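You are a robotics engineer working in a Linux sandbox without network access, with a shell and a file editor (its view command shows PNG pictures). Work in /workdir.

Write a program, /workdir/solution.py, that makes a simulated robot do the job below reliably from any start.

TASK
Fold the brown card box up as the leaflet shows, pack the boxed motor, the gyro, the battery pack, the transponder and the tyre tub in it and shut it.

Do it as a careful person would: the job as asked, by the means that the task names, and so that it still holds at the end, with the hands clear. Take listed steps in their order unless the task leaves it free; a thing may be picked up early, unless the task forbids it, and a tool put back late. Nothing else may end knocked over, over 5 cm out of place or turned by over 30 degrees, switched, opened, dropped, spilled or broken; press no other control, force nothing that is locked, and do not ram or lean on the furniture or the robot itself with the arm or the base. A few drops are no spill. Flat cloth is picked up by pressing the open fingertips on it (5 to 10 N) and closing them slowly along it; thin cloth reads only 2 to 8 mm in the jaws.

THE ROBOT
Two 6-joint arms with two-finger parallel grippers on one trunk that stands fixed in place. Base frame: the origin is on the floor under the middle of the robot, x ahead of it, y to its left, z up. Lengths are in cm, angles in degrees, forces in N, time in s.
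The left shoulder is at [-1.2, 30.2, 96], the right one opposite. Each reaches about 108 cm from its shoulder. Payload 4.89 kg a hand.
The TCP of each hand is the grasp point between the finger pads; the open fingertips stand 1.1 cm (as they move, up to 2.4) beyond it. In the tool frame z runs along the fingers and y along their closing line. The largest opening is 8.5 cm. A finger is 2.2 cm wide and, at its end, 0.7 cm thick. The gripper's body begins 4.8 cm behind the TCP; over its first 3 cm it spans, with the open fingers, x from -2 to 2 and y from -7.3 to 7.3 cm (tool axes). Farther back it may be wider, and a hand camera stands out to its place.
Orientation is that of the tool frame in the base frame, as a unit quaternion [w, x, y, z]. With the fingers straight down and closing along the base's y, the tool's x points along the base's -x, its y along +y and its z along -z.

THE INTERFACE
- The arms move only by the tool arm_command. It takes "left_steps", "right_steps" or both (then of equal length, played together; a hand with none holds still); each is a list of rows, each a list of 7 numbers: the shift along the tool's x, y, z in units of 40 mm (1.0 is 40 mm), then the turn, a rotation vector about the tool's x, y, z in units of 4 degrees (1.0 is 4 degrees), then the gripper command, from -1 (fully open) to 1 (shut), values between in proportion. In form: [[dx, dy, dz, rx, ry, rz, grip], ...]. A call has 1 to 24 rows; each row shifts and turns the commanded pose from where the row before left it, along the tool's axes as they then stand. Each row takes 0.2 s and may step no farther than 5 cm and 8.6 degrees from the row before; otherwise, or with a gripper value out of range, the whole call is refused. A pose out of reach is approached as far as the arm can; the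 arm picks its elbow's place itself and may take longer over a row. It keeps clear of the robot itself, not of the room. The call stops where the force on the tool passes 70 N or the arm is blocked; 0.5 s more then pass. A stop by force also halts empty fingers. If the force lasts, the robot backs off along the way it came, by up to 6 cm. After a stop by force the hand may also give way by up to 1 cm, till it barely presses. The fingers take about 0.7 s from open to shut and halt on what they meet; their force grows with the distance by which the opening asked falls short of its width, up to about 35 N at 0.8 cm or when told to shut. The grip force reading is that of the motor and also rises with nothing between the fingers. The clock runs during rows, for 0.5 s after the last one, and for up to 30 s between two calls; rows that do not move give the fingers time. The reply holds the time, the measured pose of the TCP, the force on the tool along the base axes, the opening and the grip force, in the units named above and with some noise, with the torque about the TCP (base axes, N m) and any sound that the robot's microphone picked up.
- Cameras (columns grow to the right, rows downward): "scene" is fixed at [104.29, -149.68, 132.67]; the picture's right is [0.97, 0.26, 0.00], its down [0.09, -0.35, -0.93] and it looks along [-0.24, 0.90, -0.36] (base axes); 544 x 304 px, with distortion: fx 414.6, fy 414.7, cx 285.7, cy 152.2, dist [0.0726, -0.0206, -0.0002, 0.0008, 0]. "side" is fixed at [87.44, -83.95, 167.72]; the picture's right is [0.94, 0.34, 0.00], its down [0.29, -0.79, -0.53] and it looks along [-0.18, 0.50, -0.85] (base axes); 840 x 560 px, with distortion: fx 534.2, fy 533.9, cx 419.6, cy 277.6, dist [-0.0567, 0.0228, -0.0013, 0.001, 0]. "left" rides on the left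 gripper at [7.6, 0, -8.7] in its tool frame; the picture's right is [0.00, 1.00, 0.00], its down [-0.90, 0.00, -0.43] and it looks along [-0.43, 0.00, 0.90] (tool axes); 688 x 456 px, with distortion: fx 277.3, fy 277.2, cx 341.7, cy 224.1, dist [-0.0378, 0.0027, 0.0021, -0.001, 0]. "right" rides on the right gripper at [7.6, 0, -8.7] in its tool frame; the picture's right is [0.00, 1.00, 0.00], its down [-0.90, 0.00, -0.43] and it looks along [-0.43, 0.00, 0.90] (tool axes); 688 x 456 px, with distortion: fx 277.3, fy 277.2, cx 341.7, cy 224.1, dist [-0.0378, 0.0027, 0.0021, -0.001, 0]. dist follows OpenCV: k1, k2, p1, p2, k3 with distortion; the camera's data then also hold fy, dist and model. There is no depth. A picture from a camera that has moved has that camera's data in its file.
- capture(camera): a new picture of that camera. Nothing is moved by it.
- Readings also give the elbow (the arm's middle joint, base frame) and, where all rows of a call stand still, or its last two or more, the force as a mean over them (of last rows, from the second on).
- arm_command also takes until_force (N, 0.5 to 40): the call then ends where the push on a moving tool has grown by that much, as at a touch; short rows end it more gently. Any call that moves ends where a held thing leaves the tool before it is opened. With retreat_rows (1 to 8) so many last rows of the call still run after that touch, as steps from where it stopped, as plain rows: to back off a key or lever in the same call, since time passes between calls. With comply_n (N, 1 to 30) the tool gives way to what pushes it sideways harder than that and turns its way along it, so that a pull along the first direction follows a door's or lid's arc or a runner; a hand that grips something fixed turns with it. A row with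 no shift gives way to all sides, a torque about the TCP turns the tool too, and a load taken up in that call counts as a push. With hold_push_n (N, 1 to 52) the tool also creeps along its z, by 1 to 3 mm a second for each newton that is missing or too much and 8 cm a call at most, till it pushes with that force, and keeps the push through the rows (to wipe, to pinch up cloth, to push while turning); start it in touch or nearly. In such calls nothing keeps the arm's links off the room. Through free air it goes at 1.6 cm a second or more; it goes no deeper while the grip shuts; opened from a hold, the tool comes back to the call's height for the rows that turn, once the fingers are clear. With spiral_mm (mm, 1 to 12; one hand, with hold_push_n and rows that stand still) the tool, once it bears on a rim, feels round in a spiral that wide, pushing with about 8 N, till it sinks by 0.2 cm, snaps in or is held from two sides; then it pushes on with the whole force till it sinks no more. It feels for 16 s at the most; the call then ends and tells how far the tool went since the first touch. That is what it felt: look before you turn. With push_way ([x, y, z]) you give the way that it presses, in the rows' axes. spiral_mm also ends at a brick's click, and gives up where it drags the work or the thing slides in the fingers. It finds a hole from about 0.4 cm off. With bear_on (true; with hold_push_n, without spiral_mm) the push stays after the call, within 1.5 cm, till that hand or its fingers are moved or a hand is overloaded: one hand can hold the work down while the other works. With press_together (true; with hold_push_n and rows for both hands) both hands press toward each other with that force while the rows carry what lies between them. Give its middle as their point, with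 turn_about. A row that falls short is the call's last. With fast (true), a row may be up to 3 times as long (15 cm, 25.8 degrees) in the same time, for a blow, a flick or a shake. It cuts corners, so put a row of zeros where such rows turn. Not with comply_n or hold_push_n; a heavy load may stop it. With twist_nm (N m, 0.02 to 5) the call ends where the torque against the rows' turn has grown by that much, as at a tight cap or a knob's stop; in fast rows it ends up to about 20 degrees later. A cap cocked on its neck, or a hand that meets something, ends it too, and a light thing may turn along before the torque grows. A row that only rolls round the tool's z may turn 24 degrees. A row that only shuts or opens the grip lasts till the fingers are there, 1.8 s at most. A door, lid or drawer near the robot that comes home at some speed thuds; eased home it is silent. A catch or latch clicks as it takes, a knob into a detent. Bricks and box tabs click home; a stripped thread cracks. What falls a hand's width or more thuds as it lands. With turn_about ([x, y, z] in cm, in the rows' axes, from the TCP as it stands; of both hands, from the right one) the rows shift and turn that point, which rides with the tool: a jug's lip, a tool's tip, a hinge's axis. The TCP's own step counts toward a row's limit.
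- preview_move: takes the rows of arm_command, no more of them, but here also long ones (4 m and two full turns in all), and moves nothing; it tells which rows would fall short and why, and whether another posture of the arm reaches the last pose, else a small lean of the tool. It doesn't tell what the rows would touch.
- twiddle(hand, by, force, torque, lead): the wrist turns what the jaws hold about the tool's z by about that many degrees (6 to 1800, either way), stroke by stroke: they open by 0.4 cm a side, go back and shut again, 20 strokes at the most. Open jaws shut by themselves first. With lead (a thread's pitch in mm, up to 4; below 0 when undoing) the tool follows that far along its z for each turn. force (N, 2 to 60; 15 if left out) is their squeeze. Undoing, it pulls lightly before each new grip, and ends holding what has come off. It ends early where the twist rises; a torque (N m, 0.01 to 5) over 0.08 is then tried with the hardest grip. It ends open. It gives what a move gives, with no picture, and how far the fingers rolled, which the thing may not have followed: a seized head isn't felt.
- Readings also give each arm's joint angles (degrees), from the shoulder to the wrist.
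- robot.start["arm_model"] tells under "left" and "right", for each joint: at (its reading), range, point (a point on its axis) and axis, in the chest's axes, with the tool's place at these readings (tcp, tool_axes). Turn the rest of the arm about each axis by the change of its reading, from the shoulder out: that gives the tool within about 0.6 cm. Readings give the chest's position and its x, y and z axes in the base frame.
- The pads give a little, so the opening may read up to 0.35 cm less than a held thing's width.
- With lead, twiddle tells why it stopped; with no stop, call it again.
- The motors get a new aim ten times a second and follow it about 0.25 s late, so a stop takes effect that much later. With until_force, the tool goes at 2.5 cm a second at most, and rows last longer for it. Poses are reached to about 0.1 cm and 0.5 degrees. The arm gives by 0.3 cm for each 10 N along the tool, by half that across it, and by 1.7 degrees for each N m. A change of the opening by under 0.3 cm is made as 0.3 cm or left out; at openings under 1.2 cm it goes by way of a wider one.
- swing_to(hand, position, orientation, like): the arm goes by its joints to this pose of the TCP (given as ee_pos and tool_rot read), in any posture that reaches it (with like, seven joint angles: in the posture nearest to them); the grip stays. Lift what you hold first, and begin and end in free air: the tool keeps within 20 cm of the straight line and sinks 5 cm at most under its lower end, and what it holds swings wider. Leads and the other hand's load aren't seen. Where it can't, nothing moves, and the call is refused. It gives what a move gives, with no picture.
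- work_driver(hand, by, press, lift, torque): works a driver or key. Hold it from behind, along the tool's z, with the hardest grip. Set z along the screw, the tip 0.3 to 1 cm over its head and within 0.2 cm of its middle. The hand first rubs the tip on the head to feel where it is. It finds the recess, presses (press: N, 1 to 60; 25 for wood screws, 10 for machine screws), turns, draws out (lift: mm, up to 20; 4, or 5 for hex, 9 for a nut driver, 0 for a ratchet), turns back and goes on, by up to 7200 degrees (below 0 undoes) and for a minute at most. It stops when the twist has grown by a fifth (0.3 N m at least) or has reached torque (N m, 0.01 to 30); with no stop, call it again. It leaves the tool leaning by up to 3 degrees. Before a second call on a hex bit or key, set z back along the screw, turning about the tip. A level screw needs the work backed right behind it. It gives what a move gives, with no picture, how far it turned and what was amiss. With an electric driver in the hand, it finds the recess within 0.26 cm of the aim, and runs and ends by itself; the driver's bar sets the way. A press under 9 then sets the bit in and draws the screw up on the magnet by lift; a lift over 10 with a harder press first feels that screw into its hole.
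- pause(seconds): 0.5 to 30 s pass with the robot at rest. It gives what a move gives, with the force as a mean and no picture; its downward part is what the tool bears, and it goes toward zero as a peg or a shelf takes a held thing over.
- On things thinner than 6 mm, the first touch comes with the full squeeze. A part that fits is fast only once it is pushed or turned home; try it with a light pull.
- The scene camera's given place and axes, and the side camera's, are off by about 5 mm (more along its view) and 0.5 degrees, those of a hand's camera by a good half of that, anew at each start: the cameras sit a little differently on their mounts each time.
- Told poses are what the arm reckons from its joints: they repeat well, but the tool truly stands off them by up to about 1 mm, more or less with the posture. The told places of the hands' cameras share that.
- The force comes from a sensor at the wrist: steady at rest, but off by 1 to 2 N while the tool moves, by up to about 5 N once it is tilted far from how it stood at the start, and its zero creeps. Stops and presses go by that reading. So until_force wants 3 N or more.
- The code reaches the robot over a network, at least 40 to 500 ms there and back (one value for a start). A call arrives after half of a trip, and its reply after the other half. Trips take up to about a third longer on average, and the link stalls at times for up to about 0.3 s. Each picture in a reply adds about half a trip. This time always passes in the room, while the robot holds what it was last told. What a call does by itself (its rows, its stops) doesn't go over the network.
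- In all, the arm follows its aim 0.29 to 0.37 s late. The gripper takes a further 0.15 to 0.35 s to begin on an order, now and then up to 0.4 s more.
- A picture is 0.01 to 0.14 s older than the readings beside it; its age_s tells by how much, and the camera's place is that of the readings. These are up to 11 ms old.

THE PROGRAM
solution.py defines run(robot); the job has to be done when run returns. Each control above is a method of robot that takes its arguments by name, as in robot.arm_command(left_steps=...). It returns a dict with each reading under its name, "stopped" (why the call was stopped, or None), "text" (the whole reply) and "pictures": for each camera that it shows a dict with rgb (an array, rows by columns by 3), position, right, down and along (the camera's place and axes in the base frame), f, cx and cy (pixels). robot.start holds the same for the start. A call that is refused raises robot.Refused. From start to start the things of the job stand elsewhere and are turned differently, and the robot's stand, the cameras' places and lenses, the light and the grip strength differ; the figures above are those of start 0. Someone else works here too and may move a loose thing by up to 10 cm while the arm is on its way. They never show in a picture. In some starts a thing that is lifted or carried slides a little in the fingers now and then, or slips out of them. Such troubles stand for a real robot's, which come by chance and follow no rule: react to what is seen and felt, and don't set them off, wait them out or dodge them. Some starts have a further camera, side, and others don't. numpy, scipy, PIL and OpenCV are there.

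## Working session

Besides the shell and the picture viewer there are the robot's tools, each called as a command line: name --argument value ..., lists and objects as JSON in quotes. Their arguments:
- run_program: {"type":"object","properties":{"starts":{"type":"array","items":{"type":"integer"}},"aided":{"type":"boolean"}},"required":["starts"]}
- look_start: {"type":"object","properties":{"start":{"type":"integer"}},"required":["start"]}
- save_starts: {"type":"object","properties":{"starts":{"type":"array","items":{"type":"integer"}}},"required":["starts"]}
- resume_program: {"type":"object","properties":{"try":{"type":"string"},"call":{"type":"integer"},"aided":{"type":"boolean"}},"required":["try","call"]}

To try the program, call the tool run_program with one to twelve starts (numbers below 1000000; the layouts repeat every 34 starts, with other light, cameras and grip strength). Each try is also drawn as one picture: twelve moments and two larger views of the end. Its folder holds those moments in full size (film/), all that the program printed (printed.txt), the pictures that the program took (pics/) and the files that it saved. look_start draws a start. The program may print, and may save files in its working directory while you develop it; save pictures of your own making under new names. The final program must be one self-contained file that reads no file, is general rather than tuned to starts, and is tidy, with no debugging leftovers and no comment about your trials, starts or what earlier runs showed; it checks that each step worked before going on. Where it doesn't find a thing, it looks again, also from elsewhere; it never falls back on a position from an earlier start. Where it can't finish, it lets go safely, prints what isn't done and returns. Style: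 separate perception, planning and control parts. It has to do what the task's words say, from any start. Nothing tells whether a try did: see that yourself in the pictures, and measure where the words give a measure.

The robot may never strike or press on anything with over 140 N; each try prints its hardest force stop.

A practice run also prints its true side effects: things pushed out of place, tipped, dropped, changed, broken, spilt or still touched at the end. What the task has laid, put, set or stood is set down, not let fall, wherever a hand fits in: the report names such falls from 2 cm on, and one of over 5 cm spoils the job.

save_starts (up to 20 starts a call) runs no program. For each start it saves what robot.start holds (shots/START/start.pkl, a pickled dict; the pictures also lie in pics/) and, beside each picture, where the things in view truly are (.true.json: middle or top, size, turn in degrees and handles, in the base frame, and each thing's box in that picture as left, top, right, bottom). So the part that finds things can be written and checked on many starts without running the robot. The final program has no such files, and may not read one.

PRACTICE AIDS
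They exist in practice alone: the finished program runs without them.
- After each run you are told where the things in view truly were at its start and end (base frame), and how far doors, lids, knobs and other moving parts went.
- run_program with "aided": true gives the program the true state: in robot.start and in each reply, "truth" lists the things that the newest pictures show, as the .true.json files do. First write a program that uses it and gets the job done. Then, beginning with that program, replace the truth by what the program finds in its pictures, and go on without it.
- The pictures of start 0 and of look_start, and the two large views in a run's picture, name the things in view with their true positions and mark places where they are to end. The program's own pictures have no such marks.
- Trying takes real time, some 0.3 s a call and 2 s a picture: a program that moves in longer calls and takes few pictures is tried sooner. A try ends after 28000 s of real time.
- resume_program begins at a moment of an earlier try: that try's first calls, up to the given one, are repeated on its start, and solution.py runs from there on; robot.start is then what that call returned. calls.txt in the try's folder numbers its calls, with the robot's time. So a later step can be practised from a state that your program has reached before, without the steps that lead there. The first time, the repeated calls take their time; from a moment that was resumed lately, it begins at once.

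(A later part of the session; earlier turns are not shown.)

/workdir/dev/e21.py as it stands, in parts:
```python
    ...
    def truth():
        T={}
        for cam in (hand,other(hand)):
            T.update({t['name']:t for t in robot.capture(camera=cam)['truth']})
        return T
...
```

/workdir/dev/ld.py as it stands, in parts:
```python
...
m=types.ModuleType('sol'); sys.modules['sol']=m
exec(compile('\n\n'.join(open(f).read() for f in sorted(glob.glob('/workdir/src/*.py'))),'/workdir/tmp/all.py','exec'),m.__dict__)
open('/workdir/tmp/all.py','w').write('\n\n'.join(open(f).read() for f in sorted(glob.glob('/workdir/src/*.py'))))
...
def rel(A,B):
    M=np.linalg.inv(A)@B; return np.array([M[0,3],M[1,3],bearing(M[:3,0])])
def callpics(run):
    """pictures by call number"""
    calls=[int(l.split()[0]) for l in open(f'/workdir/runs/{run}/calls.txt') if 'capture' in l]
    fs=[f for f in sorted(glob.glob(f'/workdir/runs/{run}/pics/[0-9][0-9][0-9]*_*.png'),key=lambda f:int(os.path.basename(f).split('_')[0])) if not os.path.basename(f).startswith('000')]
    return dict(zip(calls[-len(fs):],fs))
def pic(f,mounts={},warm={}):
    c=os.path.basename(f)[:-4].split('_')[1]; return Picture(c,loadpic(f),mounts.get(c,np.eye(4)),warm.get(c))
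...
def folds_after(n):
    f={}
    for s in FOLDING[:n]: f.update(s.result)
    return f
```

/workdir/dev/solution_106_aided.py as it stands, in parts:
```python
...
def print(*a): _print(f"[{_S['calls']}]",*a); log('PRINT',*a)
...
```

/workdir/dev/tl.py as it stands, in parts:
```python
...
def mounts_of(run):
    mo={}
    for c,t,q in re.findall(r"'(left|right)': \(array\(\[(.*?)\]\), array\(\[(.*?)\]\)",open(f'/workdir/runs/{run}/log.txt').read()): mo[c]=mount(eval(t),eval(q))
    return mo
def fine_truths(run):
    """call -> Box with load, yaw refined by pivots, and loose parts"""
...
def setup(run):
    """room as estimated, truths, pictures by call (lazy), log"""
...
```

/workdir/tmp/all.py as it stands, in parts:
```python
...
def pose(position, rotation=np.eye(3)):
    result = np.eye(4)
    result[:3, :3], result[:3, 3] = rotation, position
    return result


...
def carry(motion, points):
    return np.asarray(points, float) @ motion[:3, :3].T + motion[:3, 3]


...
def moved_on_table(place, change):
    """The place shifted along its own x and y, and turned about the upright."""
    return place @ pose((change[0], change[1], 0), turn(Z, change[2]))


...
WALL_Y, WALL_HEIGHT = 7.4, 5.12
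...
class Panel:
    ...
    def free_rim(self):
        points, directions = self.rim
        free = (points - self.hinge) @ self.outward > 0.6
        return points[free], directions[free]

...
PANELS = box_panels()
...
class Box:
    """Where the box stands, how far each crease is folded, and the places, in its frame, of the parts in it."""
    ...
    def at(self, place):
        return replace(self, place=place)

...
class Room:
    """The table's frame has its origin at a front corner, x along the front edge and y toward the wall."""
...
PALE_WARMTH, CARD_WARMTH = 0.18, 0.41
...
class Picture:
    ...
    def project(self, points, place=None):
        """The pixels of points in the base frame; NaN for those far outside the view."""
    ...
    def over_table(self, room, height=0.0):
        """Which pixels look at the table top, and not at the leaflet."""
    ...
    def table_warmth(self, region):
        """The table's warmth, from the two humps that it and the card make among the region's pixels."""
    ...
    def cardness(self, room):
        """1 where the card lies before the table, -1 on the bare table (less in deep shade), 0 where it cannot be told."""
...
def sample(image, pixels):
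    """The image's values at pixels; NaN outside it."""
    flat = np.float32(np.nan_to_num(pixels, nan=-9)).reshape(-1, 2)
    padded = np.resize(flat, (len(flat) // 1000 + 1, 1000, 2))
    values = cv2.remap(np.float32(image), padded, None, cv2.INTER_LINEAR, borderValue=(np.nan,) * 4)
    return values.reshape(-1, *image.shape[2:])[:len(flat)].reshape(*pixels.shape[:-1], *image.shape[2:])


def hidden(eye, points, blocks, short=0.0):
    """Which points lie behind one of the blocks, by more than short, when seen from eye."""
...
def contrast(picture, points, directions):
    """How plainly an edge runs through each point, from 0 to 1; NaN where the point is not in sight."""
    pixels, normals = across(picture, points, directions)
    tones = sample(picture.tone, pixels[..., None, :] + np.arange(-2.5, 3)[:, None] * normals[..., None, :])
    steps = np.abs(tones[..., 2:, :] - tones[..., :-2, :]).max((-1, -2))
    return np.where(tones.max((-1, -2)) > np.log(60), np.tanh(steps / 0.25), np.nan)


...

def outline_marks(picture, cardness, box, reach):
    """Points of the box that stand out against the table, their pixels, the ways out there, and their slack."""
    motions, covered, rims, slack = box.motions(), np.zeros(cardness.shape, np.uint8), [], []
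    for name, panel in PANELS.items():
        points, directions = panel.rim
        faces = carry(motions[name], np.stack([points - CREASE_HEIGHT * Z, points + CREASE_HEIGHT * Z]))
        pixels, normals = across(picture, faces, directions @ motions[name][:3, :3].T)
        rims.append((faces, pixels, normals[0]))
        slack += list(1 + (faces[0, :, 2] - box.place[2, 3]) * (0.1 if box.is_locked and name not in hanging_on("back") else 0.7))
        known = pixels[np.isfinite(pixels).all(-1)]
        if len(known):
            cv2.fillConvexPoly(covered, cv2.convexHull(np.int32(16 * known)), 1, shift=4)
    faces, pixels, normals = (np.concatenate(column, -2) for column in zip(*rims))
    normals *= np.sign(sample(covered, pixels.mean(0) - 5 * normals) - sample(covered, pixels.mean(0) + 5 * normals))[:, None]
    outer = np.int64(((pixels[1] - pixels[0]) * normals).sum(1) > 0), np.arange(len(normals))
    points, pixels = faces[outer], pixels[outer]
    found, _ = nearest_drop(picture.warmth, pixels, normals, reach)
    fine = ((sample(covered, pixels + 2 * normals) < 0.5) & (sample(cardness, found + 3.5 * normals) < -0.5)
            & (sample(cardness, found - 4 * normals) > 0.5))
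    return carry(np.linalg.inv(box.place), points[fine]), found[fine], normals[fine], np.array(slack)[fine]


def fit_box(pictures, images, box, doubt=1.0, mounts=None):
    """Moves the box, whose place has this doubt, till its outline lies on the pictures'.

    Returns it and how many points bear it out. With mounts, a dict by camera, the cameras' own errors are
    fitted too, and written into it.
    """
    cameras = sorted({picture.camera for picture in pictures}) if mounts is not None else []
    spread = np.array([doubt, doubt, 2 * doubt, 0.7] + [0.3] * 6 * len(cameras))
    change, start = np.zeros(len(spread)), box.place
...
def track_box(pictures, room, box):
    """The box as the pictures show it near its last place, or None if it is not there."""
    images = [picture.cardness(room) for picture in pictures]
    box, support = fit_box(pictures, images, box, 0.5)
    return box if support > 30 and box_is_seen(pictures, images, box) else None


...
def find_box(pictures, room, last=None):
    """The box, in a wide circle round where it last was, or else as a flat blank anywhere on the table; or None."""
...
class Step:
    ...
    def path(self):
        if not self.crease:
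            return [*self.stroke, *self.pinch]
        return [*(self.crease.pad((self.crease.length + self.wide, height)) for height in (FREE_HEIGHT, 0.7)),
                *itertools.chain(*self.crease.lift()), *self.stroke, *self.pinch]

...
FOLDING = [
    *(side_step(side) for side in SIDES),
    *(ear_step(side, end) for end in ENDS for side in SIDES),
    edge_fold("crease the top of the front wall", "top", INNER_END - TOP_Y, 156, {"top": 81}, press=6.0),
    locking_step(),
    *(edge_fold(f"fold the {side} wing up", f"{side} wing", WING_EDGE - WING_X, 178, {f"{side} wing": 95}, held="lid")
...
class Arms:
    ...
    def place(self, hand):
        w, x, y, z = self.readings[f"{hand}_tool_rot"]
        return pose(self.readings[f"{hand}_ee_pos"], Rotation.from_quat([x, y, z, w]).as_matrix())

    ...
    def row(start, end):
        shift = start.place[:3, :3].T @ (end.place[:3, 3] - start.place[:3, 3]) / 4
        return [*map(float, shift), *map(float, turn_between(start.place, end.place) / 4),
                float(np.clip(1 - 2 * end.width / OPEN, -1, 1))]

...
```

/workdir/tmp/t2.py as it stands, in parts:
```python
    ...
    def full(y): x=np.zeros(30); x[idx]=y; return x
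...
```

View /workdir/tmp/m.png

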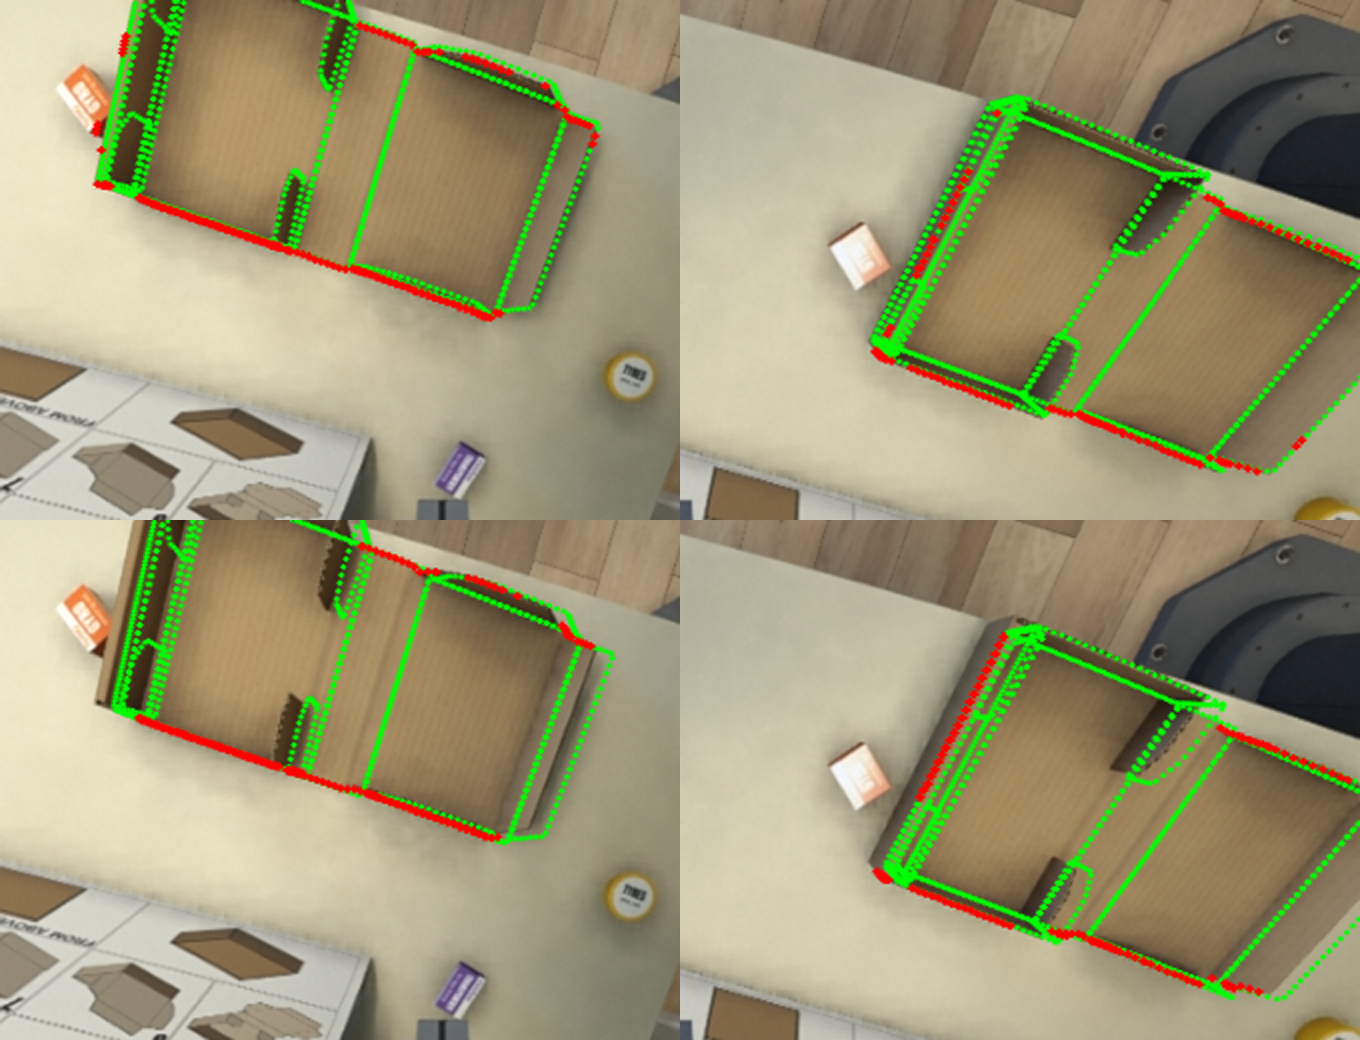

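```bash
cd /workdir; cat > dev/_b.py <<'E'
import re,glob,numpy as np,collections
errs=collections.defaultdict(list)
for f in sorted(glob.glob('/workdir/runs/*/log.txt')):
    run=f.split('/')[3]
    if int(run[:3])<84: continue
    for l in open(f):
        m=re.match(r'\[(\d+) \d+s\] (\w+) .*?boxerr \[(.*?)\] (\S+?)[ {\n]',l)
        if m:
            e=np.array(m[3].split(),float); errs[m[2]].append((np.linalg.norm(e),run,int(m[1]),e,m[4]))
for k,v in errs.items():
    a=np.array([x[0] for x in v]); print(k,len(a),np.percentile(a,[50,90,97,99]).round(2))
    seen=set()
    for x in sorted(v,key=lambda x:-x[0]):
        if x[0]>0.6 and x[1] not in seen: seen.add(x[1]); print('   ',x[1],x[2],x[3],x[4])
E
python dev/_b.py; cat > dev/_a.py <<'E'
from tl import *
run='107_start624'
room,T,C,P,log=setup(run)
tr=T[415]
for n in (415,413,419,417):
    p=P(n); c=p.cardness(room); region=p.over_table(room)&p.lit; tw=p.table_warmth(region)
    print(n,p.eye,carry(np.linalg.inv(tr.place),p.eye),'tw',tw)
    pts=[(3,y,0) for y in (-11,-9,-8.2)]+[(3,-7.55,z) for z in (.5,1.5,2.5,3.5,4.5)]+[(3,y,5.4) for y in (-7.2,-6.8)]+[(3,0,.3)]
    px=p.project(carry(tr.place,pts))
    print(np.c_[pts,(sample(p.warmth,px)-tw)/CARD_WARMTH,sample(c,px),sample(p.rgb,px)].round(2))
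E
cd dev; python _a.py
```

```text
calibrate 139 [0.17 0.26 0.31 0.33]
survey 199 [0.21 0.41 1.32 1.45]
    107_start624 489 [-0.1  -1.46] 0.4
    096_start402 464 [ 0.29 -1.06] -0.4
    087_start221 401 [ 0.05 -0.8 ] 0.7
    107_start629 400 [-0.06 -0.66] 0.5
check_place 2343 [0.18 0.33 0.45 0.51]
    103_start604 512 [-0.09 -4.29] -0.6
    096_start402 478 [ 0.29 -1.06] -0.4
    087_start221 413 [ 0.05 -0.8 ] 0.7
    107_start629 447 [-0.06 -0.64] 0.5
slide 206 [0.18 0.33 0.4  0.45]
    103_start604 510 [-0.09 -4.29] -0.6
settle_in 68 [0.16 0.25 0.28 0.32]
check_fold 870 [0.17 0.31 0.39 0.46]
415 [ 80.22 -45.7  124.52] [  0.39 -22.6   50.52] tw 0.22000000000000075
[[  3.   -11.     0.     0.27  -0.89 237.89 212.7  186.85]
 [  3.    -9.     0.     0.53   0.11 142.17 128.35 102.84]
 [  3.    -8.2    0.     0.21  -0.79 127.67 120.67  97.82]
 [  3.    -7.55   0.5    0.27  -0.7   73.1   66.2   55.98]
 [  3.    -7.55   1.5    0.31  -0.7   79.75  71.21  61.77]
 [  3.    -7.55   2.5    0.35  -0.61  89.06  79.03  68.03]
 [  3.    -7.55   3.5    0.45  -0.22  95.08  84.39  70.73]
 [  3.    -7.55   4.5    0.76   0.88 110.26  94.17  73.03]
 [  3.    -7.2    5.4    1.14   1.   157.53 130.56  92.53]
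 [  3.    -6.8    5.4    1.29   1.   136.12 110.12  75.16]
 [  3.     0.     0.3    1.21   1.   167.73 139.59  95.73]]
413 [ 58.77  -5.7  126.  ] [10.44 21.66 52.  ] tw 0.23000000000000076
[[  3.   -11.     0.     2.63   0.47 206.79 130.52  79.13]
 [  3.    -9.     0.     2.1    1.    86.38  62.12  36.12]
 [  3.    -8.2    0.     2.15   1.    76.48  54.48  31.28]
 [  3.    -7.55   0.5    2.18   1.    70.69  49.69  28.  ]
 [  3.    -7.55   1.5    2.17   1.    77.5   54.75  30.75]
 [  3.    -7.55   2.5    2.07   1.    86.91  62.91  36.85]
 [  3.    -7.55   3.5    2.06   1.    85.69  62.18  35.87]
 [  3.    -7.55   4.5    1.11   1.   170.88 143.06 101.81]
 [  3.    -7.2    5.4    1.08   1.   174.81 145.81 102.94]
 [  3.    -6.8    5.4    1.34   1.   138.46 111.95  76.98]
 [  3.     0.     0.3    1.17   1.   184.34 152.55 105.97]]
419 [ 76.53 -42.8   94.91] [ -0.49 -17.99  20.91] tw 0.20000000000000073
[[  3.   -11.     0.     3.89   0.   158.85  82.75  39.53]
 [  3.    -9.     0.     0.24  -0.7   98.62  94.11  76.62]
 [  3.    -8.2    0.     0.08  -0.7   91.64  88.78  74.14]
 [  3.    -7.55   0.5    0.61   0.    57.91  48.86  40.84]
 [  3.    -7.55   1.5    0.28  -0.69  72.11  65.11  56.88]
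 [  3.    -7.55   2.5    0.17  -0.7   85.73  79.62  69.27]
 [  3.    -7.55   3.5    0.16  -0.7   93.    86.01  75.  ]
 [  3.    -7.55   4.5    0.22  -0.7   95.88  87.82  76.33]
 [  3.    -7.2    5.4    1.21   1.   142.93 117.86  83.33]
 [  3.    -6.8    5.4    1.27   1.   151.62 125.21  86.96]
 [  3.     0.     0.3    0.02  -0.    57.38  54.68  47.38]]
417 [100.54 -46.45 108.83] [ 15.24 -36.5   34.83] tw 0.18000000000000071
[[  3.   -11.     0.     1.55   0.99 226.29 162.66 125.28]
 [  3.    -9.     0.     1.65   1.   244.36 184.99 149.93]
 [  3.    -8.2    0.     6.26   0.   208.03  95.73  19.65]
 [  3.    -7.55   0.5    1.34   0.    56.56  44.99  33.84]
 [  3.    -7.55   1.5    0.64   0.57  74.31  64.19  53.19]
 [  3.    -7.55   2.5    0.52   0.1   87.88  77.88  65.28]
 [  3.    -7.55   3.5    0.61   0.43  99.5   86.78  71.78]
 [  3.    -7.55   4.5    0.6    0.38 104.81  91.91  75.81]
 [  3.    -7.2    5.4   -0.05  -0.32  62.02  58.96  54.03]
 [  3.    -6.8    5.4   -2.06  -0.    30.    39.91  52.42]
 [  3.     0.     0.3   -2.43  -0.    28.94  39.06  54.06]]
```

```bash
cd /workdir; cat src/g_control.py
```

```text
# ======================================================================================
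# Control
# ======================================================================================

MOST_ROWS = 24
HOLD_FORCES = {"floor": 30.0, "lid": 30.0, "top": 18.0}
SLIDE_FORCE, DRAG_FORCE = 15.0, 8.0
STIFFNESS = 23.0
BESIDE, RIM_HEIGHTS, FREE_OVERHANGS = 0.6, (0.03, 0.07, -0.02, -0.2), (2.0, 3.0, 1.0)
NARROWEST_PART, LOCKED_WALL = 1.4, 1.15


class OutOfReach(Trouble):
    """An arm has stopped short of a pose without meeting anything."""


class Arms:
    """Moves the arms along waypoints and keeps track of what they were told."""

    def __init__(self, robot):
        self.robot = robot
        self.readings, self.sounds = dict(robot.start), ""
        self.aim = {hand: Waypoint(self.place(hand), min(OPEN, self.width(hand))) for hand in HANDS}

    def place(self, hand):
        w, x, y, z = self.readings[f"{hand}_tool_rot"]
        return pose(self.readings[f"{hand}_ee_pos"], Rotation.from_quat([x, y, z, w]).as_matrix())

    def width(self, hand):
        return self.readings[f"{hand}_width"]

    def force(self, hand):
        return np.array(self.readings[f"{hand}_force"], float)

    def joints(self, hand):
        return np.delete(np.array(self.readings[f"{hand}_joint angles"], float), 2)

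    def balls(self, hand):
        return arm_balls(hand, self.joints(hand)[None], self.aim[hand].width)

    def call(self, control, **arguments):
        try:
            reply = control(**arguments)
        except self.robot.Refused as refusal:
            raise Trouble(f"the robot refused: {refusal}") from refusal
        self.readings.update(reply)
        return reply

    def look(self, camera):
        return self.call(self.robot.capture, camera=camera)["pictures"][camera]

    @staticmethod
    def row(start, end):
        shift = start.place[:3, :3].T @ (end.place[:3, 3] - start.place[:3, 3]) / 4
        return [*map(float, shift), *map(float, turn_between(start.place, end.place) / 4),
                float(np.clip(1 - 2 * end.width / OPEN, -1, 1))]

    def move(self, paths, step=4.5, angle=8.0, wait=0, until=None):
        """The hands follow their paths in step, then wait so many rows; with until, returns whether they met something.

        They go on when a touch is merely lost, and once after a jolt to a hand that stands by.
        """
        options = {"until_force": until} if until else {}
        harmless = ["left the tool", *(f"({hand} hand): the force" for hand in HANDS if hand not in paths)]
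        paths = {hand: [*path, *path[-1:] * wait] for hand, path in paths.items()}
        while all(paths.values()):
            paths = dict(zip(paths, refined_together([[self.aim[hand], *path] for hand, path in paths.items()], step, angle)))
            rows = {f"{hand}_steps": [self.row(*leg) for leg in zip(path, path[1:MOST_ROWS + 1])] for hand, path in paths.items()}
            reply = self.call(self.robot.arm_command, **rows, **options)
            self.sounds += " ".join(re.findall(r"heard: (.*)", reply["text"]))
            shortfalls = re.findall(r"short by ([\d.]+) cm and ([\d.]+) degrees", reply["text"])
            stopped, short = reply["stopped"] or "", any(float(by) > 0.4 or float(turned) > 3 for by, turned in shortfalls)
            last = min([len(*list(rows.values())[:1]), *map(int, re.findall(r"row (\d+)", stopped)[:1])])
            for hand, path in paths.items():
                self.aim[hand] = Waypoint(self.place(hand), path[last].width) if stopped or short else path[last]
            if stopped and len(paths) == 1:
                self.take_up_aim(other(*paths))
            if stopped and not any(words in stopped for words in harmless):
                if until:
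                    return True
                raise Trouble(stopped)
            if stopped:
                del harmless[1:]
            if short:
                raise OutOfReach("a pose was out of reach")
            paths = {hand: path[last + (not stopped):] for hand, path in paths.items()}
        return False

    def follow(self, hand, path, **options):
        return self.move({hand: path}, **options)

    def take_up_aim(self, hand):
        """A stop makes both hands forget their aims; this gives the bystander its aim and its push back."""
        aim, self.aim[hand] = self.aim[hand], Waypoint(self.place(hand), self.aim[hand].width)
        if gap(aim.place, self.place(hand))[0] > 0.25:
            self.follow(hand, [aim], step=0.6, wait=1)

    def settle(self, hand):
        """In free air: takes out what the hand stands off its aim, and returns the force that it reads."""
        aim = self.aim[hand]
        self.aim[hand] = Waypoint(self.place(hand), aim.width)
        self.follow(hand, [aim], wait=2)
        return self.force(hand)

    def grip(self, hand, width, wait=3):
        self.follow(hand, [self.aim[hand].opened(width)], wait=wait)

    def press(self, hand, way, force, unloaded, most=1.8, friction=0.0):
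        """Moves the aim along way till the hand pushes with this force, over what its friction on the table takes."""
        def missing():
            return force + np.dot(self.force(hand) - unloaded, way + friction * Z)

        moved = 0.0
        for _ in range(6):
            if abs(missing()) < 0.08 * force + 1:
                break
            further = min(missing() / STIFFNESS * (1.0 if missing() > 0 else 0.6), most - moved)
            moved += further
            self.follow(hand, [self.aim[hand].shifted(further * way)], step=0.15, wait=3)
        return missing() < 0.4 * force


class Hands:
    """Brings the hands to their work without touching anything on the way."""

    def __init__(self, arms, room):
        self.arms, self.room = arms, room
        self.hold = None

    def try_travel(self, hand, goal, blocks):
        """Returns whether the hand got to the goal; where the arm stops short, it backs off and tries another way."""
        arms, snags = self.arms, []
        while len(snags) < 3:
            start = arms.aim[hand] = Waypoint(arms.place(hand), arms.aim[hand].width)
            path = plan_travel(self.room, hand, start, goal, blocks, arms.balls(other(hand)), snags)
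            if path is None:
                break
            with suppress(OutOfReach):
                arms.follow(hand, path, wait=2)
                return True
            snags.append(arms.joints(hand))
            passed = np.argmin([np.dot(gap(point.place, arms.place(hand)), (1, 0.5)) for point in path])
            with suppress(OutOfReach):
                arms.follow(hand, [start, *path][passed::-1][:8], wait=2)
        return False

    def make_way(self, hand, work, blocks):
        """Takes a hand that is not needed out of the space that the other will work in, if it can."""
        if self.hold and self.hold[0] == hand:
            self.let_go()
        places = rest_places(self.room, hand, self.arms.aim[hand], work, self.arms.balls(other(hand)))
        return any(self.try_travel(hand, place, blocks) for place in places)

    def reach(self, hand, path, blocks, keep_free=None):
        """Brings the hand to the start of a path, with the other arm out of the way; returns whether it could."""
        if self.hold and self.hold[0] == hand:
            self.let_go()
        work = balls_at(hand, refined(path, 2.5, 12))
        if keep_free:
            work = joined(work, keep_free)
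        if ball_clearance(self.arms.balls(other(hand)), work).min() < ENOUGH_ROOM + ARM_GAP:
            if not self.make_way(other(hand), work, blocks):
                return False
        if self.try_travel(hand, path[0], blocks):
            return True
        way = [self.arms.aim[hand], *(plan_travel(self.room, hand, self.arms.aim[hand], path[0], blocks) or [])]
        return (len(way) > 1 and self.make_way(other(hand), joined(work, balls_at(hand, way)), blocks)
                and self.try_travel(hand, path[0], blocks))

    def go_to_view(self, target, distance, blocks, hands=HANDS, wide=None, unlike=()):
        """Takes a camera to where it sees the target, from another side than the unlike views; returns its hand."""
        self.let_go()
        choices = []
        for hand in hands:
            bystander = self.arms.balls(other(hand))
            for cost, view in view_places(self.room, hand, self.arms.aim[hand], target, distance, blocks, wide, unlike)[:4]:
                choices.append((cost + (ball_clearance(bystander, sight_balls(view, target))[0] < ENOUGH_ROOM), hand, view))
        for _, hand, view in sorted(choices, key=lambda choice: choice[0]):
            if self.reach(hand, [view], blocks, sight_balls(view, target)):
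                return hand
        return None

    def bring(self, hand, path, blocks, keep_free=None):
        if not self.reach(hand, path, blocks, keep_free):
            raise Trouble(f"the {hand} arm has no free way")

    def bear_down(self, hand, point, force):
        """Comes down from above the point and presses on it."""
        self.arms.follow(hand, [point.shifted(0.8 * Z)], step=2.5, wait=2)
        unloaded = self.arms.settle(hand)
        self.arms.follow(hand, [point.shifted(-0.6 * force / STIFFNESS * Z)], step=0.4, wait=3)
        if not self.arms.press(hand, -Z, force, unloaded):
            raise Trouble(f"the {hand} hand meets nothing to press on")

    def drag(self, hand, path, force, step):
        """Presses on the path's first point, and keeps the pressure on to its end."""
        self.bear_down(hand, path[0], force)
        depth = (self.arms.aim[hand].place - path[0].place)[2, 3]
        self.arms.follow(hand, [point.shifted(depth * Z) for point in path], step=step, angle=6, wait=2)

    def carry_box(self, hand, path):
        """Takes the box by its front wall along the path, or back to where it stood if anything stops it."""
        self.arms.follow(hand, path[:1], step=1.5)
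        self.arms.grip(hand, 0.0)
        passed = [path[0].opened(0.0)]
        try:
            for point in path[1:]:
                if self.arms.width(hand) < CARD:
                    raise Trouble("the box is not between the fingers")
                self.arms.follow(hand, [point.opened(0.0)], step=1.0, angle=3, wait=1)
                passed.append(point.opened(0.0))
        except Trouble:
            self.arms.follow(hand, passed[::-1], step=1.0, angle=3, wait=2)
            raise
        self.arms.grip(hand, path[0].width)

    def take_hold(self, hand, point, force):
        self.hold = (hand, point)
        self.bear_down(hand, point, force)

    def ease_off(self, hand, point):
        """Lifts a pressing hand slowly to the point; the jerk of a finger that comes unstuck may stop it once."""
        try:
            self.arms.follow(hand, [point], step=0.15, wait=2)
        except Trouble:
            self.arms.follow(hand, [point], step=0.15, wait=2)

    def let_go(self):
        if self.hold:
            (hand, point), self.hold = self.hold, None
            self.ease_off(hand, point.shifted(0.5 * Z))
            with suppress(Trouble):
                self.arms.follow(hand, [point.shifted(HOLD_APPROACH * Z)], step=2.5)

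    def feel_level(self, hand, point, unloaded):
        """Comes down on the point; returns how much higher than that the hand finds a surface, or None."""
        for depth in (0.25, 0.45):
            self.arms.follow(hand, [point.shifted(-depth * Z)], step=0.3, wait=3)
            push = (self.arms.force(hand) - unloaded)[2]
            if push > 1.8:
                return (self.arms.place(hand) - point.place)[2, 3] + push / 80
        return None

    def meet_edge(self, hand, edge, outward, push, unloaded):
        """Moves the finger in till it bears on something; returns how far outside the expected edge that is."""
        self.arms.follow(hand, [self.arms.aim[hand].shifted(-0.3 * outward)], step=0.15, wait=3)
        if not self.arms.press(hand, -outward, push, unloaded, most=1.5, friction=0.4):
            raise Trouble("the finger does not meet the card's edge")
        return np.dot((self.arms.place(hand) - edge.place)[:3, 3], outward)

    def bear_on_edge(self, hand, edge, outward, push, unloaded, attempt):
        """Brings the finger to bear on the flat card's edge: from the table or, beyond its rim, about level with it."""
        def go(*spots):
            self.arms.follow(hand, [edge.shifted(out * outward + up * Z) for out, up in spots], step=0.4, wait=2)

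        overhang = -self.room.inside(edge.place[:3, 3] + OPEN / 2 * outward)
        is_free = overhang > FREE_OVERHANGS[attempt % len(FREE_OVERHANGS)]
        level = None if is_free else self.feel_level(hand, edge.shifted(BESIDE * outward), unloaded)
        go((BESIDE, -0.3 if level is None else level - 0.15))
        met = self.meet_edge(hand, edge, outward, push, unloaded)
        if is_free or (level is not None and (met < 0.45 or overhang < -2.5)):
            return
        # What the finger has met may be the rim or the card; the level just behind it tells which.
        go((met + 0.4, -0.3 if level is None else level), (met + 0.4, 0.8))
        for out in (met - 0.45, met - 0.22):
            go((out, 0.8))
            self.arms.settle(hand)
            level = max(self.feel_level(hand, edge.shifted(out * outward), unloaded) or 0.0, -0.1)
            if abs(level - CARD / 2) > 0.05:
                break
        if level < CARD / 2:
            go((out, level - 0.15))
        else:
            height = min(level - CARD, 0.1) + RIM_HEIGHTS[(attempt - int(overhang > 0.3)) % len(RIM_HEIGHTS)]
            go((out, 0.8), (met + 0.4, 0.8), (met + 0.4, height))
            self.arms.settle(hand)
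        self.meet_edge(hand, edge, outward, push, unloaded)

    def lift_edge(self, hand, crease, place, rolled, push, attempt):
        """Lifts the flat panel by its edge; returns the box's place as it was felt, and whether the edge stayed on the pad."""
        outward, (edge,) = place[:3, :3] @ crease.outward, placed([crease.pad((crease.length, 0))], place, rolled)
        self.arms.follow(hand, [edge.shifted(BESIDE * outward + 0.8 * Z)], step=1.0, wait=2)
        unloaded = self.arms.settle(hand)
        self.bear_on_edge(hand, edge, outward, push, unloaded, attempt)
        felt = (self.arms.aim[hand].place - edge.place)[:3, 3] + (self.arms.force(hand) - unloaded) / STIFFNESS
        place = shifted(place, np.dot(felt, outward) * outward)
        rise, leave = crease.lift(push / STIFFNESS)
        self.arms.follow(hand, placed(rise, place, rolled), step=0.3, wait=2)
        stayed = np.dot(self.arms.force(hand) - unloaded, outward) > 0.35 * push
        self.arms.follow(hand, placed(leave, place, rolled), step=1.0)
        return place, stayed

    def pinch_home(self, hand, path, rocking):
        """Pinches the rolled wall together, rocking while it sticks on the way; returns whether its tabs locked."""
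        for _ in range(3):
            self.arms.sounds = ""
            self.arms.follow(hand, path, step=0.5, angle=3, wait=2)
            for _ in range(6):
                if "click" not in self.arms.sounds and self.arms.width(hand) > LOCKED_WALL:
                    self.arms.follow(hand, rocking, step=0.5, angle=3)
            thickness = self.arms.width(hand)
            self.arms.grip(hand, path[0].width)
            locked = "click" in self.arms.sounds or 2 * CARD < thickness < LOCKED_WALL
            if locked or not LOCKED_WALL < thickness < path[0].width - 0.5:
                break
        if not locked:
            self.arms.grip(hand, OPEN)
        self.arms.follow(hand, [self.arms.aim[hand].shifted(FREE_HEIGHT * Z)], step=2.5, wait=2)
        return locked

    def work_together(self, paths):
        """The holding hand leaves its hold, and both go on along their paths in step unless the card resists."""
        (holder, _), self.hold = self.hold, None
        self.ease_off(holder, paths[holder][0])
        if self.arms.move(paths, step=0.35, angle=2, wait=2, until=16):
            raise Trouble("the card does not give way")

    def holds_part(self, hand):
        return self.arms.aim[hand].width == 0 and self.arms.width(hand) > NARROWEST_PART

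    def take_part(self, transfer):
        hand, arms = transfer.hand, self.arms
        try:
            if arms.follow(hand, transfer.approach(), step=1.0, wait=1, until=7):
                raise Trouble(f"the fingers met something beside the {transfer.part.name}")
            arms.grip(hand, 0.0, wait=4)
            if not self.holds_part(hand) or arms.width(hand) > transfer.grasp.width + 0.8:
                raise Trouble(f"the fingers did not close on the {transfer.part.name}")
        except Trouble:
            arms.grip(hand, transfer.approach()[0].width)
            arms.follow(hand, transfer.approach()[1::-1], step=1.5)
            raise

    def carry_part(self, hand, path):
        self.arms.follow(hand, [point.opened(0.0) for point in path], step=2.0, angle=6, wait=2)
        if not self.holds_part(hand):
            raise Trouble("the part slipped out of the fingers")

    def set_down(self, hand, point):
        """Lowers the part till it stands and lets go, unless it meets nothing, or something well above the point."""
        arms, point = self.arms, point.opened(0.0)
        stands = (arms.follow(hand, [point.shifted(0.9 * Z)], step=1.0, wait=2, until=6)
                  or arms.follow(hand, [point.shifted(-1.6 * Z)], step=0.15, wait=2, until=4))
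        if not stands or (arms.place(hand) - point.place)[2, 3] > 1.4:
            raise Trouble("the part cannot be set down in its place")
        arms.grip(hand, arms.width(hand) + 1.0)
        arms.follow(hand, [arms.aim[hand].shifted(HOLD_APPROACH * Z)], step=1.5, wait=2)

    def transfer(self, transfer):
        """Takes a part to the transfer's goal, or puts it back if it cannot be set down there."""
        hand, (start, *way, goal) = transfer.hand, transfer.carriage()
        self.take_part(transfer)
        try:
            self.carry_part(hand, way)
            self.set_down(hand, goal)
        except Trouble:
            if self.holds_part(hand):
                here = self.arms.aim[hand]
                self.carry_part(hand, [here.shifted((way[0].place - here.place)[2, 3] * Z), way[0]])
                self.set_down(hand, start)
            raise

    def withdraw(self):
        """Lets go of the card, and lifts both hands clear of the table as far as they can."""
        for hand in sorted(HANDS, key=lambda hand: bool(self.hold) and hand == self.hold[0]):
            with suppress(Trouble):
                if self.hold and hand == self.hold[0]:
                    self.let_go()
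                else:
                    self.lift_clear(hand)

    def lift_clear(self, hand):
        """Sets down and lets go of whatever is between the fingers, and lifts the hand."""
        if self.holds_part(hand):
            here = self.arms.aim[hand]
            self.arms.follow(hand, [here.shifted((self.room.top - here.place[2, 3]) * Z)], step=0.4, until=5)
        if self.arms.width(hand) > self.arms.aim[hand].width + 0.15:
            self.arms.grip(hand, min(OPEN, self.arms.width(hand) + 1.5))
        start = self.arms.aim[hand]
        rise = self.room.top + 1.5 * FREE_HEIGHT - start.place[2, 3]
        for by in (rise, rise / 2) if rise > 0 else ():
            path = [start.drawn_back(min(by, 2.0)), start.drawn_back(min(by, 2.0)).shifted(by * Z)]
            sweep = sweep_of(self.room, hand, path, slack=0.7)
            if sweep and sweep.room > min(0.0, self.room.clearance(self.arms.balls(hand))[0]):
                return self.arms.follow(hand, path, step=1.5)
```

```bash
cd /workdir; sed -n '/^def view_places/,/^def sight_balls/p' src/f_planning.py; cat dev/w.py | head -80; du -sh runs; df -h . | tail -1
```

```text
def view_places(room, hand, start, target, distance, blocks, wide=None, unlike=()):
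    """Poses from which the hand's camera sees the target past its fingers, with their costs, the best first.

    wide is the direction that the long side of the picture should have, if any; unlike holds poses to keep away from.
    """
    leans = [(0, 0), *itertools.product((15, 30, 45, 58), range(0, 360, 30))]
    places, costs = [], []
    for (lean, way), roll in itertools.product(leans, range(0, 360, 30)):
        sight = -Z * cos(lean) - heading(way) * sin(lean)
        rotation = frame(sight, heading(roll)) @ turn(Y, CLEAR_SIGHT)
        places.append(pose(target - distance * sight - rotation @ CAMERA_PLACE, rotation))
        costs.append(lean / 20 + (0 if wide is None else 4 * (1 - np.dot(wide, rotation[:, 1]) ** 2)))
    joints = joints_for(hand, places, slack=-0.5)
    fine = np.flatnonzero(np.isfinite(joints[:, 0]))
    if not len(fine):
        return []
    balls = arm_balls(hand, joints[fine], OPEN)
    fine = fine[np.minimum(room.clearance(balls), block_clearance(balls, blocks)) > 2 * ENOUGH_ROOM]
    views = [(costs[index] + gap(start.place, places[index])[1] / 150
              + sum(max(0.0, 100 - gap(place, places[index])[1]) / 25
                    + 15 * max(0.0, place[:3, 2] @ places[index][:3, 2] - cos(45)) for place in unlike),
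              Waypoint(places[index], start.width)) for index in fine]
    return sorted(views, key=lambda view: view[0])


def sight_balls(view, target):
import json as _json, time as _time, traceback as _tb
np.set_printoptions(precision=2, suppress=True, linewidth=200)
_L=open('log.txt','a'); _S={'calls':0,'truth':{},'job':None,'clock':0}
def log(*a): _L.write(f"[{_S['calls']} {_S['clock']:.0f}s] "+' '.join(map(str,a))+'\n'); _L.flush()
_print=print
def print(*a): _print(f"[{_S['calls']}]",*a); log('PRINT',*a)
def _angles(): return {t['name'].replace('brown card box ',''):round(t['now']) for t in _S.get('now',[]) if 'now' in t}
def _boxerr(box):
    b=_S['truth'].get('brown card box')
    if not b or box is None: return ''
    return f"boxerr {carry(np.linalg.inv(box.place),b['centre'])[:2]} {wrapped(b['yaw']-bearing(box.place[:3,0])):.1f}"
def _rel(job,p):
    M=np.linalg.inv(job.room.table)@p; return f"({M[0,3]:.1f},{M[1,3]:.1f},{bearing(M[:3,0]):.0f})"
def _wrap(owner,name,before=None,after=None):
    f=getattr(owner,name) if not isinstance(owner,dict) else owner[name]
    def g(*a,**k):
        if before: log(name,before(*a,**k))
        t=_time.process_time()
        try: r=f(*a,**k)
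        except Trouble as e: log(name,'TROUBLE',e); raise
        if after: log(name,'->',after(r,*a,**k),f'cpu{_time.process_time()-t:.0f}')
        return r
    if isinstance(owner,dict): owner[name]=g
    else: setattr(owner,name,g)
def _parterr(part,place):
    t=_S['truth'].get(part.name)
    return f"{part.name} err {np.array(t['centre'][:2])-place[:2,3]} {wrapped(t['yaw']-bearing(place[:3,0]),180):.0f}" if t else part.name
_G=globals()
_wrap(Job,'survey',None,lambda r,j,*a,**k:_boxerr(j.box)+' at '+_rel(j,j.box.place)+' '+'; '.join(_parterr(p,q) for p,q in j.loose.items()))
_wrap(Job,'check_place',None,lambda r,j,h,*a,**k:h+' '+_boxerr(j.box))
_wrap(Job,'check_fold',None,lambda r,j,*a,**k:_boxerr(j.box))
_wrap(Job,'slide',lambda j,s,*a:s.hand+' from '+_rel(j,j.box.place),lambda r,j,s,*a:_rel(j,j.box.place)+_boxerr(j.box))
_wrap(Job,'settle_in',None,lambda r,j:_boxerr(j.box))
_wrap(Job,'take_up',lambda j,s:'======== '+s.title,lambda r,j,s:f"{r.hand} rolled {r.rolled} hold {r.hold.place[:3,3]} lean {np.degrees(np.arccos(min(1,-r.hold.place[2,2]))):.0f}")
_wrap(Job,'carry_out',lambda j,t,*a,**k:f"======== {t.part.name} {t.hand} lean {np.degrees(np.arccos(min(1,-t.grasp.place[2,2]))):.0f} h{t.height} {_rel(j,t.start)} > {_rel(j,t.goal)} {k}",lambda r,j,t,*a,**k:_parterr(t.part,t.goal))
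_wrap(_G,'fold_state',None,lambda r,p,room,box,name,*a,**k:f"{ {k:round(v) for k,v in r.items()} } n{len(p)} truth { {k:v for k,v in _angles().items() if v} }")
_wrap(Hands,'pinch_home',None,lambda r,*a:r)
_wrap(_G,'plan_place',None,lambda r,room,box,steps,*a:f"{len(steps)} steps "+(_rel(_S['job'],r[0]) if r else 'none'))
_wrap(_G,'calibrate',None,lambda r,p,room,box,mo:f"n{len(p)} {r[1]} "+_boxerr(r[0])+str({c:(M[:3,3],turn_between(np.eye(4),M)) for c,M in mo.items()}))
_wrap(_G,'find_part',None,lambda r,pics,room,box,part,*a:(pics[-1].camera if pics else 'no')+' '+(_parterr(part,r) if r is not None else part.name+' none'))
_wrap(Hands,'lift_edge',None,lambda r,s,h,c,place,*a:f"felt {(np.linalg.inv(place)@r[0])[:2,3]} {r[1]}")
_wrap(Hands,'meet_edge',None,lambda r,s,h,e,o,*a:f"z{s.arms.place(h)[2,3]-74:.2f} out {r:.2f} F {(s.arms.force(h)-a[1])@o:.1f} {(s.arms.force(h)-a[1])[2]:.1f} over {-s.room.inside(e.place[:3,3]+OPEN/2*o):.1f}")
_wrap(Arms,'press',None,lambda r,s,h,way,force,unl,*a,**k:f"{h} {r} want {force} got {-np.dot(s.force(h)-unl,way):.1f}")
_wrap(Arms,'grip',None,lambda r,s,h,w,*a,**k:f"{h} {w:.1f} got {s.width(h)}")
_cf=Job.check_fold
def _cf2(s,step,o):
    try: _cf(s,step,o)
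    finally:
        if step is SHUTTING:
            un=[]
            for k in range(1):
                for p in s.view(carry(s.box.place,(0,0,4)),30,unlike=un): un.append(s.arms.place(p.camera))
            log('extra views',_angles())
Job.check_fold=_cf2
_init=Job.__init__
def _ji(s,robot): _S['job']=s; _init(s,robot)
Job.__init__=_ji
_run=run
def _spy(robot):
    for nm in('arm_command','capture'):
        def f(_o=getattr(robot,nm),_n=nm,**k):
            r=_o(**k); _S['calls']+=1; _S['clock']=r.get('clock',_S['clock'])
            if _n=='capture':
                _S['now']=r.get('truth') or []
                for t in _S['now']: _S['truth'][t['name']]=t
                open('truth.jsonl','a').write(_json.dumps([_S['calls'],_S['now']])+'\n')
            else:
                fs={h:np.round(r[h+'_force'],0) for h in HANDS if k.get(h+'_steps')}
                if r['stopped']: log('STOP',r['stopped'][:150],fs)
                elif any(np.linalg.norm(v)>45 for v in fs.values()): log('FORCE',fs)
                for l in r['text'].split('\n'):
                    if not re.match(r'(left|right)[_ ](ee_pos|tool_rot|mean|force|torque|width|grasp|joint|elbow)|chest|clock|hardest|stops so|truth',l) and len(l)>3 and not r['stopped']: log('TXT',l[:170],*([r[h+'_joint angles'] for h in HANDS] if 'short' in l else []))
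            return r
        setattr(robot,nm,f)
def run(robot):
    _spy(robot)
    try: _run(robot)
    except Exception: log(_tb.format_exc()); raise
    log('END cpu',_time.process_time())
_wrap(Hands,'feel_level',None,lambda r,*a:f"{r}"[:6])
5.7G	runs
/dev/vda        252G  8.0G   74G  10% /
```

```bash
cd /workdir; cat > dev/coll.py <<'E'
# collects locked-box sightings (survey / slide / check_fold) with truth -> tmp/locked.pkl
from tl import *
import re
cases=[]
for f in sorted(glob.glob('/workdir/runs/*/log.txt')):
    run=f.split('/')[3]
    if int(run[:3])<96 or not os.path.exists(f'/workdir/runs/{run}/truth.jsonl'): continue
    log=open(f).read()
    if len(re.findall(r'\] calibrate',log))<2: continue
    try:
        T=fine_truths(run); C=callpics(run)
    except Exception as e: print(run,'skip',e); continue
    ev=[(int(a),b) for a,b in re.findall(r'^\[(\d+) \d+s\] (\w+)',log,re.M)]
    mine=[]
    for i,(n,k) in enumerate(ev):
        if k=='survey' and n in T and T[n].is_locked:
            prev=max([a for a,b in ev[:i] if b in('PRINT','slide') and a<n],default=0)
            ns=[c for c in C if prev<c<=n][:2]
            if ns: mine.append(('survey',ns))
        if k in('slide','check_fold') and n in T and n in C and T[n].is_locked: mine.append((k,[n]))
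    if not mine: continue
    try: room,T,C,P,_=setup(run)
    except Exception as e: print(run,'skip',e); continue
    mo=mounts_of(run); warm={}
    for c in C:
        if c>100 and len(warm)<2:
            cam=os.path.basename(C[c])[:-4].split('_')[1]
            if cam not in warm: warm[cam]=P(c).usual_warmth
    for k,ns in mine:
        t=T[ns[-1]]
        cases.append(dict(run=run,kind=k,ns=ns,files=[C[n] for n in ns],table=room.table,leaflet=room.leaflet,mo=mo,warm=warm,place=t.place,folds=t.folds))
    print(run,len(mine),flush=True)
pickle.dump(cases,open('/workdir/tmp/locked.pkl','wb'))
E
cd dev; time python coll.py | tr '\n' ';'
```

```text
096_start400 8;096_start402 10;096_start434 8;096_start570 8;096_start60 8;096_start62 9;097_start412 11;097_start419 6;097_start428 7;097_start436 9;097_start446 15;097_start468 6;097_start519 7;103_start600 10;103_start601 10;103_start602 7;103_start603 7;103_start604 15;103_start605 7;103_start606 12;103_start607 9;103_start608 15;103_start609 6;103_start611 6;106_start610 10;106_start612 10;106_start613 9;106_start614 7;106_start615 9;106_start616 11;106_start617 8;106_start618 13;106_start619 11;106_start620 6;106_start621 8;106_start622 6;107_start623 10;107_start624 13;107_start625 8;107_start626 8;107_start627 7;107_start628 6;107_start629 12;107_start630 8;107_start631 8;107_start632 8;
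real	1m34.540s
user	1m37.596s
sys	0m7.764s
```

```bash
cd /workdir; cat > dev/evl.py <<'E'
# evaluates variants of the locked-box fit on tmp/locked.pkl
from tl import *
import inspect as _i
cases=pickle.load(open('/workdir/tmp/locked.pkl','rb'))
kinds=sys.argv[1].split(',')
nominal=folds_after(len(FOLDING))
src=open('/workdir/tmp/all.py').read()
om=src[src.index('def outline_marks'):src.index('def fit_box')]
def variant(new):
    assert '(sample(cardness, found + 3.5 * normals) < -0.5)' in om
    g=dict(m.__dict__); exec(om.replace('(sample(cardness, found + 3.5 * normals) < -0.5)',new),g); return g['outline_marks']
V={'old':m.outline_marks,
   'feet':variant('(sample(cardness, found + 3.5 * normals) < np.where(box.is_locked & (points[:,2]<box.place[2,3]+0.6) & (carry(np.linalg.inv(box.place),points)[:,1]<WALL_Y-0.1), -0.75, -0.5))'),
   'nofront':variant('(sample(cardness, found + 3.5 * normals) < -0.5) & ~(box.is_locked & (points[:,2]<box.place[2,3]+0.6) & (carry(np.linalg.inv(box.place),points)[:,1]<-WALL_Y+0.3))')}
def edges(pictures,box):
    motions,blocks=box.motions(),box.blocks()
    names=[n for n in PANELS if n not in('floor','back','lid')]
    pts=np.concatenate([carry(motions[n],PANELS[n].free_rim[0]) for n in names]); al=np.concatenate([PANELS[n].free_rim[1]@motions[n][:3,:3].T for n in names])
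    return sum(np.nansum(np.where(hidden(p.eye,pts,blocks,0.8),np.nan,contrast(p,pts,al))-0.45) for p in pictures)
rng=np.random.default_rng(0); R=[]
for c in cases:
    if c['kind'] not in kinds: continue
    f=c['folds']
    if f.get('back',0)>20 or f.get('lid',0)>20: continue
    folds={k:v for k,v in nominal.items() if f.get(k,0)>35}
    if 'flap' in folds: folds['flap']=round(f['flap']/2)*2
    room=Room(c['table'],c['leaflet']); ps=[pic(x,c['mo'],c['warm']) for x in c['files']]
    b=Box(moved_on_table(c['place'],rng.normal(size=3)*(.15,.15,.3)),folds); row=[]
    for k,v in V.items():
        m.outline_marks=v
        r=track_box(ps,room,b) if c['kind']=='check_fold' else find_box(ps,room,b)
        row.append(rel(c['place'],r.place) if r else np.full(3,np.nan))
    ys=np.arange(-2,2.01,.1); sc=[edges(ps,b.at(c['place']@pose(y*Y))) for y in ys]
    row.append(np.array([0,ys[np.argmax(sc)],0])); R.append(row)
    if not np.abs(np.array(row)[:,:2]).max()<0.55: print(c['run'],c['kind'],c['ns'],*row,flush=True)
R=np.array(R)
for i,k in enumerate([*V,'edges']): e=np.linalg.norm(R[:,i,:2],axis=1); print(k,len(e),'none',np.isnan(e).sum(),np.nanpercentile(e,[50,90,97,100]))
E
cd dev; (time python evl.py survey > ../tmp/e1.txt) 2>&1 | grep real & (cd /workdir/dev; sleep 3; python evl.py slide,check_fold > ../tmp/e2.txt); wait; cat ../tmp/e1.txt ../tmp/e2.txt
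```

```text
real	2m46.991s
096_start402 survey [462, 464] [-0.29  1.06  0.01] [-0.29 -0.19  0.06] [-0.29 -0.19  0.06] [ 0.  -0.2  0. ]
096_start60 survey [466, 468] [-0.1   0.45  0.66] [-0.12  0.36  0.53] [-0.11  0.36  0.6 ] [0.  0.6 0. ]
103_start604 survey [366, 368] [-0.09 -2.79 -0.01] [ 0.2  -0.48  0.69] [ 0.03 -0.42  0.2 ] [ 0.  -0.6  0. ]
106_start610 survey [477, 479] [ 0.19  0.6  -0.1 ] [ 0.2   0.02 -0.05] [ 0.19 -0.01 -0.07] [0. 0. 0.]
107_start624 survey [413, 415] [ 0.18  1.29 -0.27] [ 0.17 -0.11 -0.3 ] [ 0.17 -0.1  -0.31] [ 0.  -0.1  0. ]
107_start624 survey [432, 434] [ 0.07  1.35 -0.11] [ 0.09 -0.17 -0.15] [ 0.09 -0.16 -0.14] [ 0.  -0.1  0. ]
107_start624 survey [461, 463] [ 0.09  1.43 -0.05] [ 0.1  -0.03 -0.14] [ 0.1  -0.03 -0.16] [0. 0. 0.]
107_start624 survey [480, 482] [ 0.11  1.45 -0.04] [ 0.12 -0.05 -0.13] [ 0.12 -0.05 -0.13] [ 0.  -0.1  0. ]
107_start624 survey [504, 506] [ 0.09  1.33 -0.13] [ 0.09 -0.07 -0.21] [ 0.09 -0.07 -0.2 ] [ 0.  -0.1  0. ]
107_start624 survey [528, 530] [ 0.12  1.35 -0.09] [ 0.18 -0.08  0.2 ] [ 0.18 -0.08  0.2 ] [0. 0. 0.]
107_start624 survey [552, 554] [ 0.11  1.34 -0.14] [ 0.12 -0.16 -0.12] [ 0.12 -0.16 -0.12] [ 0.  -0.1  0. ]
107_start629 survey [398, 400] [ 0.05  0.72 -0.31] [ 0.06 -0.04 -0.28] [ 0.05 -0.08 -0.28] [ 0.  -0.1  0. ]
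107_start629 survey [410, 412] [ 0.09  0.63 -0.24] [ 0.09 -0.11 -0.27] [ 0.07 -0.07 -0.34] [ 0.  -0.1  0. ]
107_start629 survey [434, 436] [ 0.06  0.68 -0.3 ] [ 0.04 -0.   -0.27] [ 0.04 -0.08 -0.29] [ 0.  -0.1  0. ]
old 69 none 0 [0.27 1.31 1.43 2.79]
feet 69 none 0 [0.2  0.38 0.49 0.52]
nofront 69 none 0 [0.19 0.38 0.5  0.51]
edges 69 none 0 [0.1 0.4 0.4 0.6]
103_start604 check_fold [364] [ 0.42 -0.55  1.15] [ 0.42 -0.55  1.15] [ 0.42 -0.55  1.15] [ 0.  -0.4  0. ]
old 298 none 0 [0.18 0.32 0.4  0.69]
feet 298 none 0 [0.18 0.32 0.4  0.69]
nofront 298 none 0 [0.18 0.32 0.39 0.69]
edges 298 none 0 [0.1 0.3 0.3 0.4]
```

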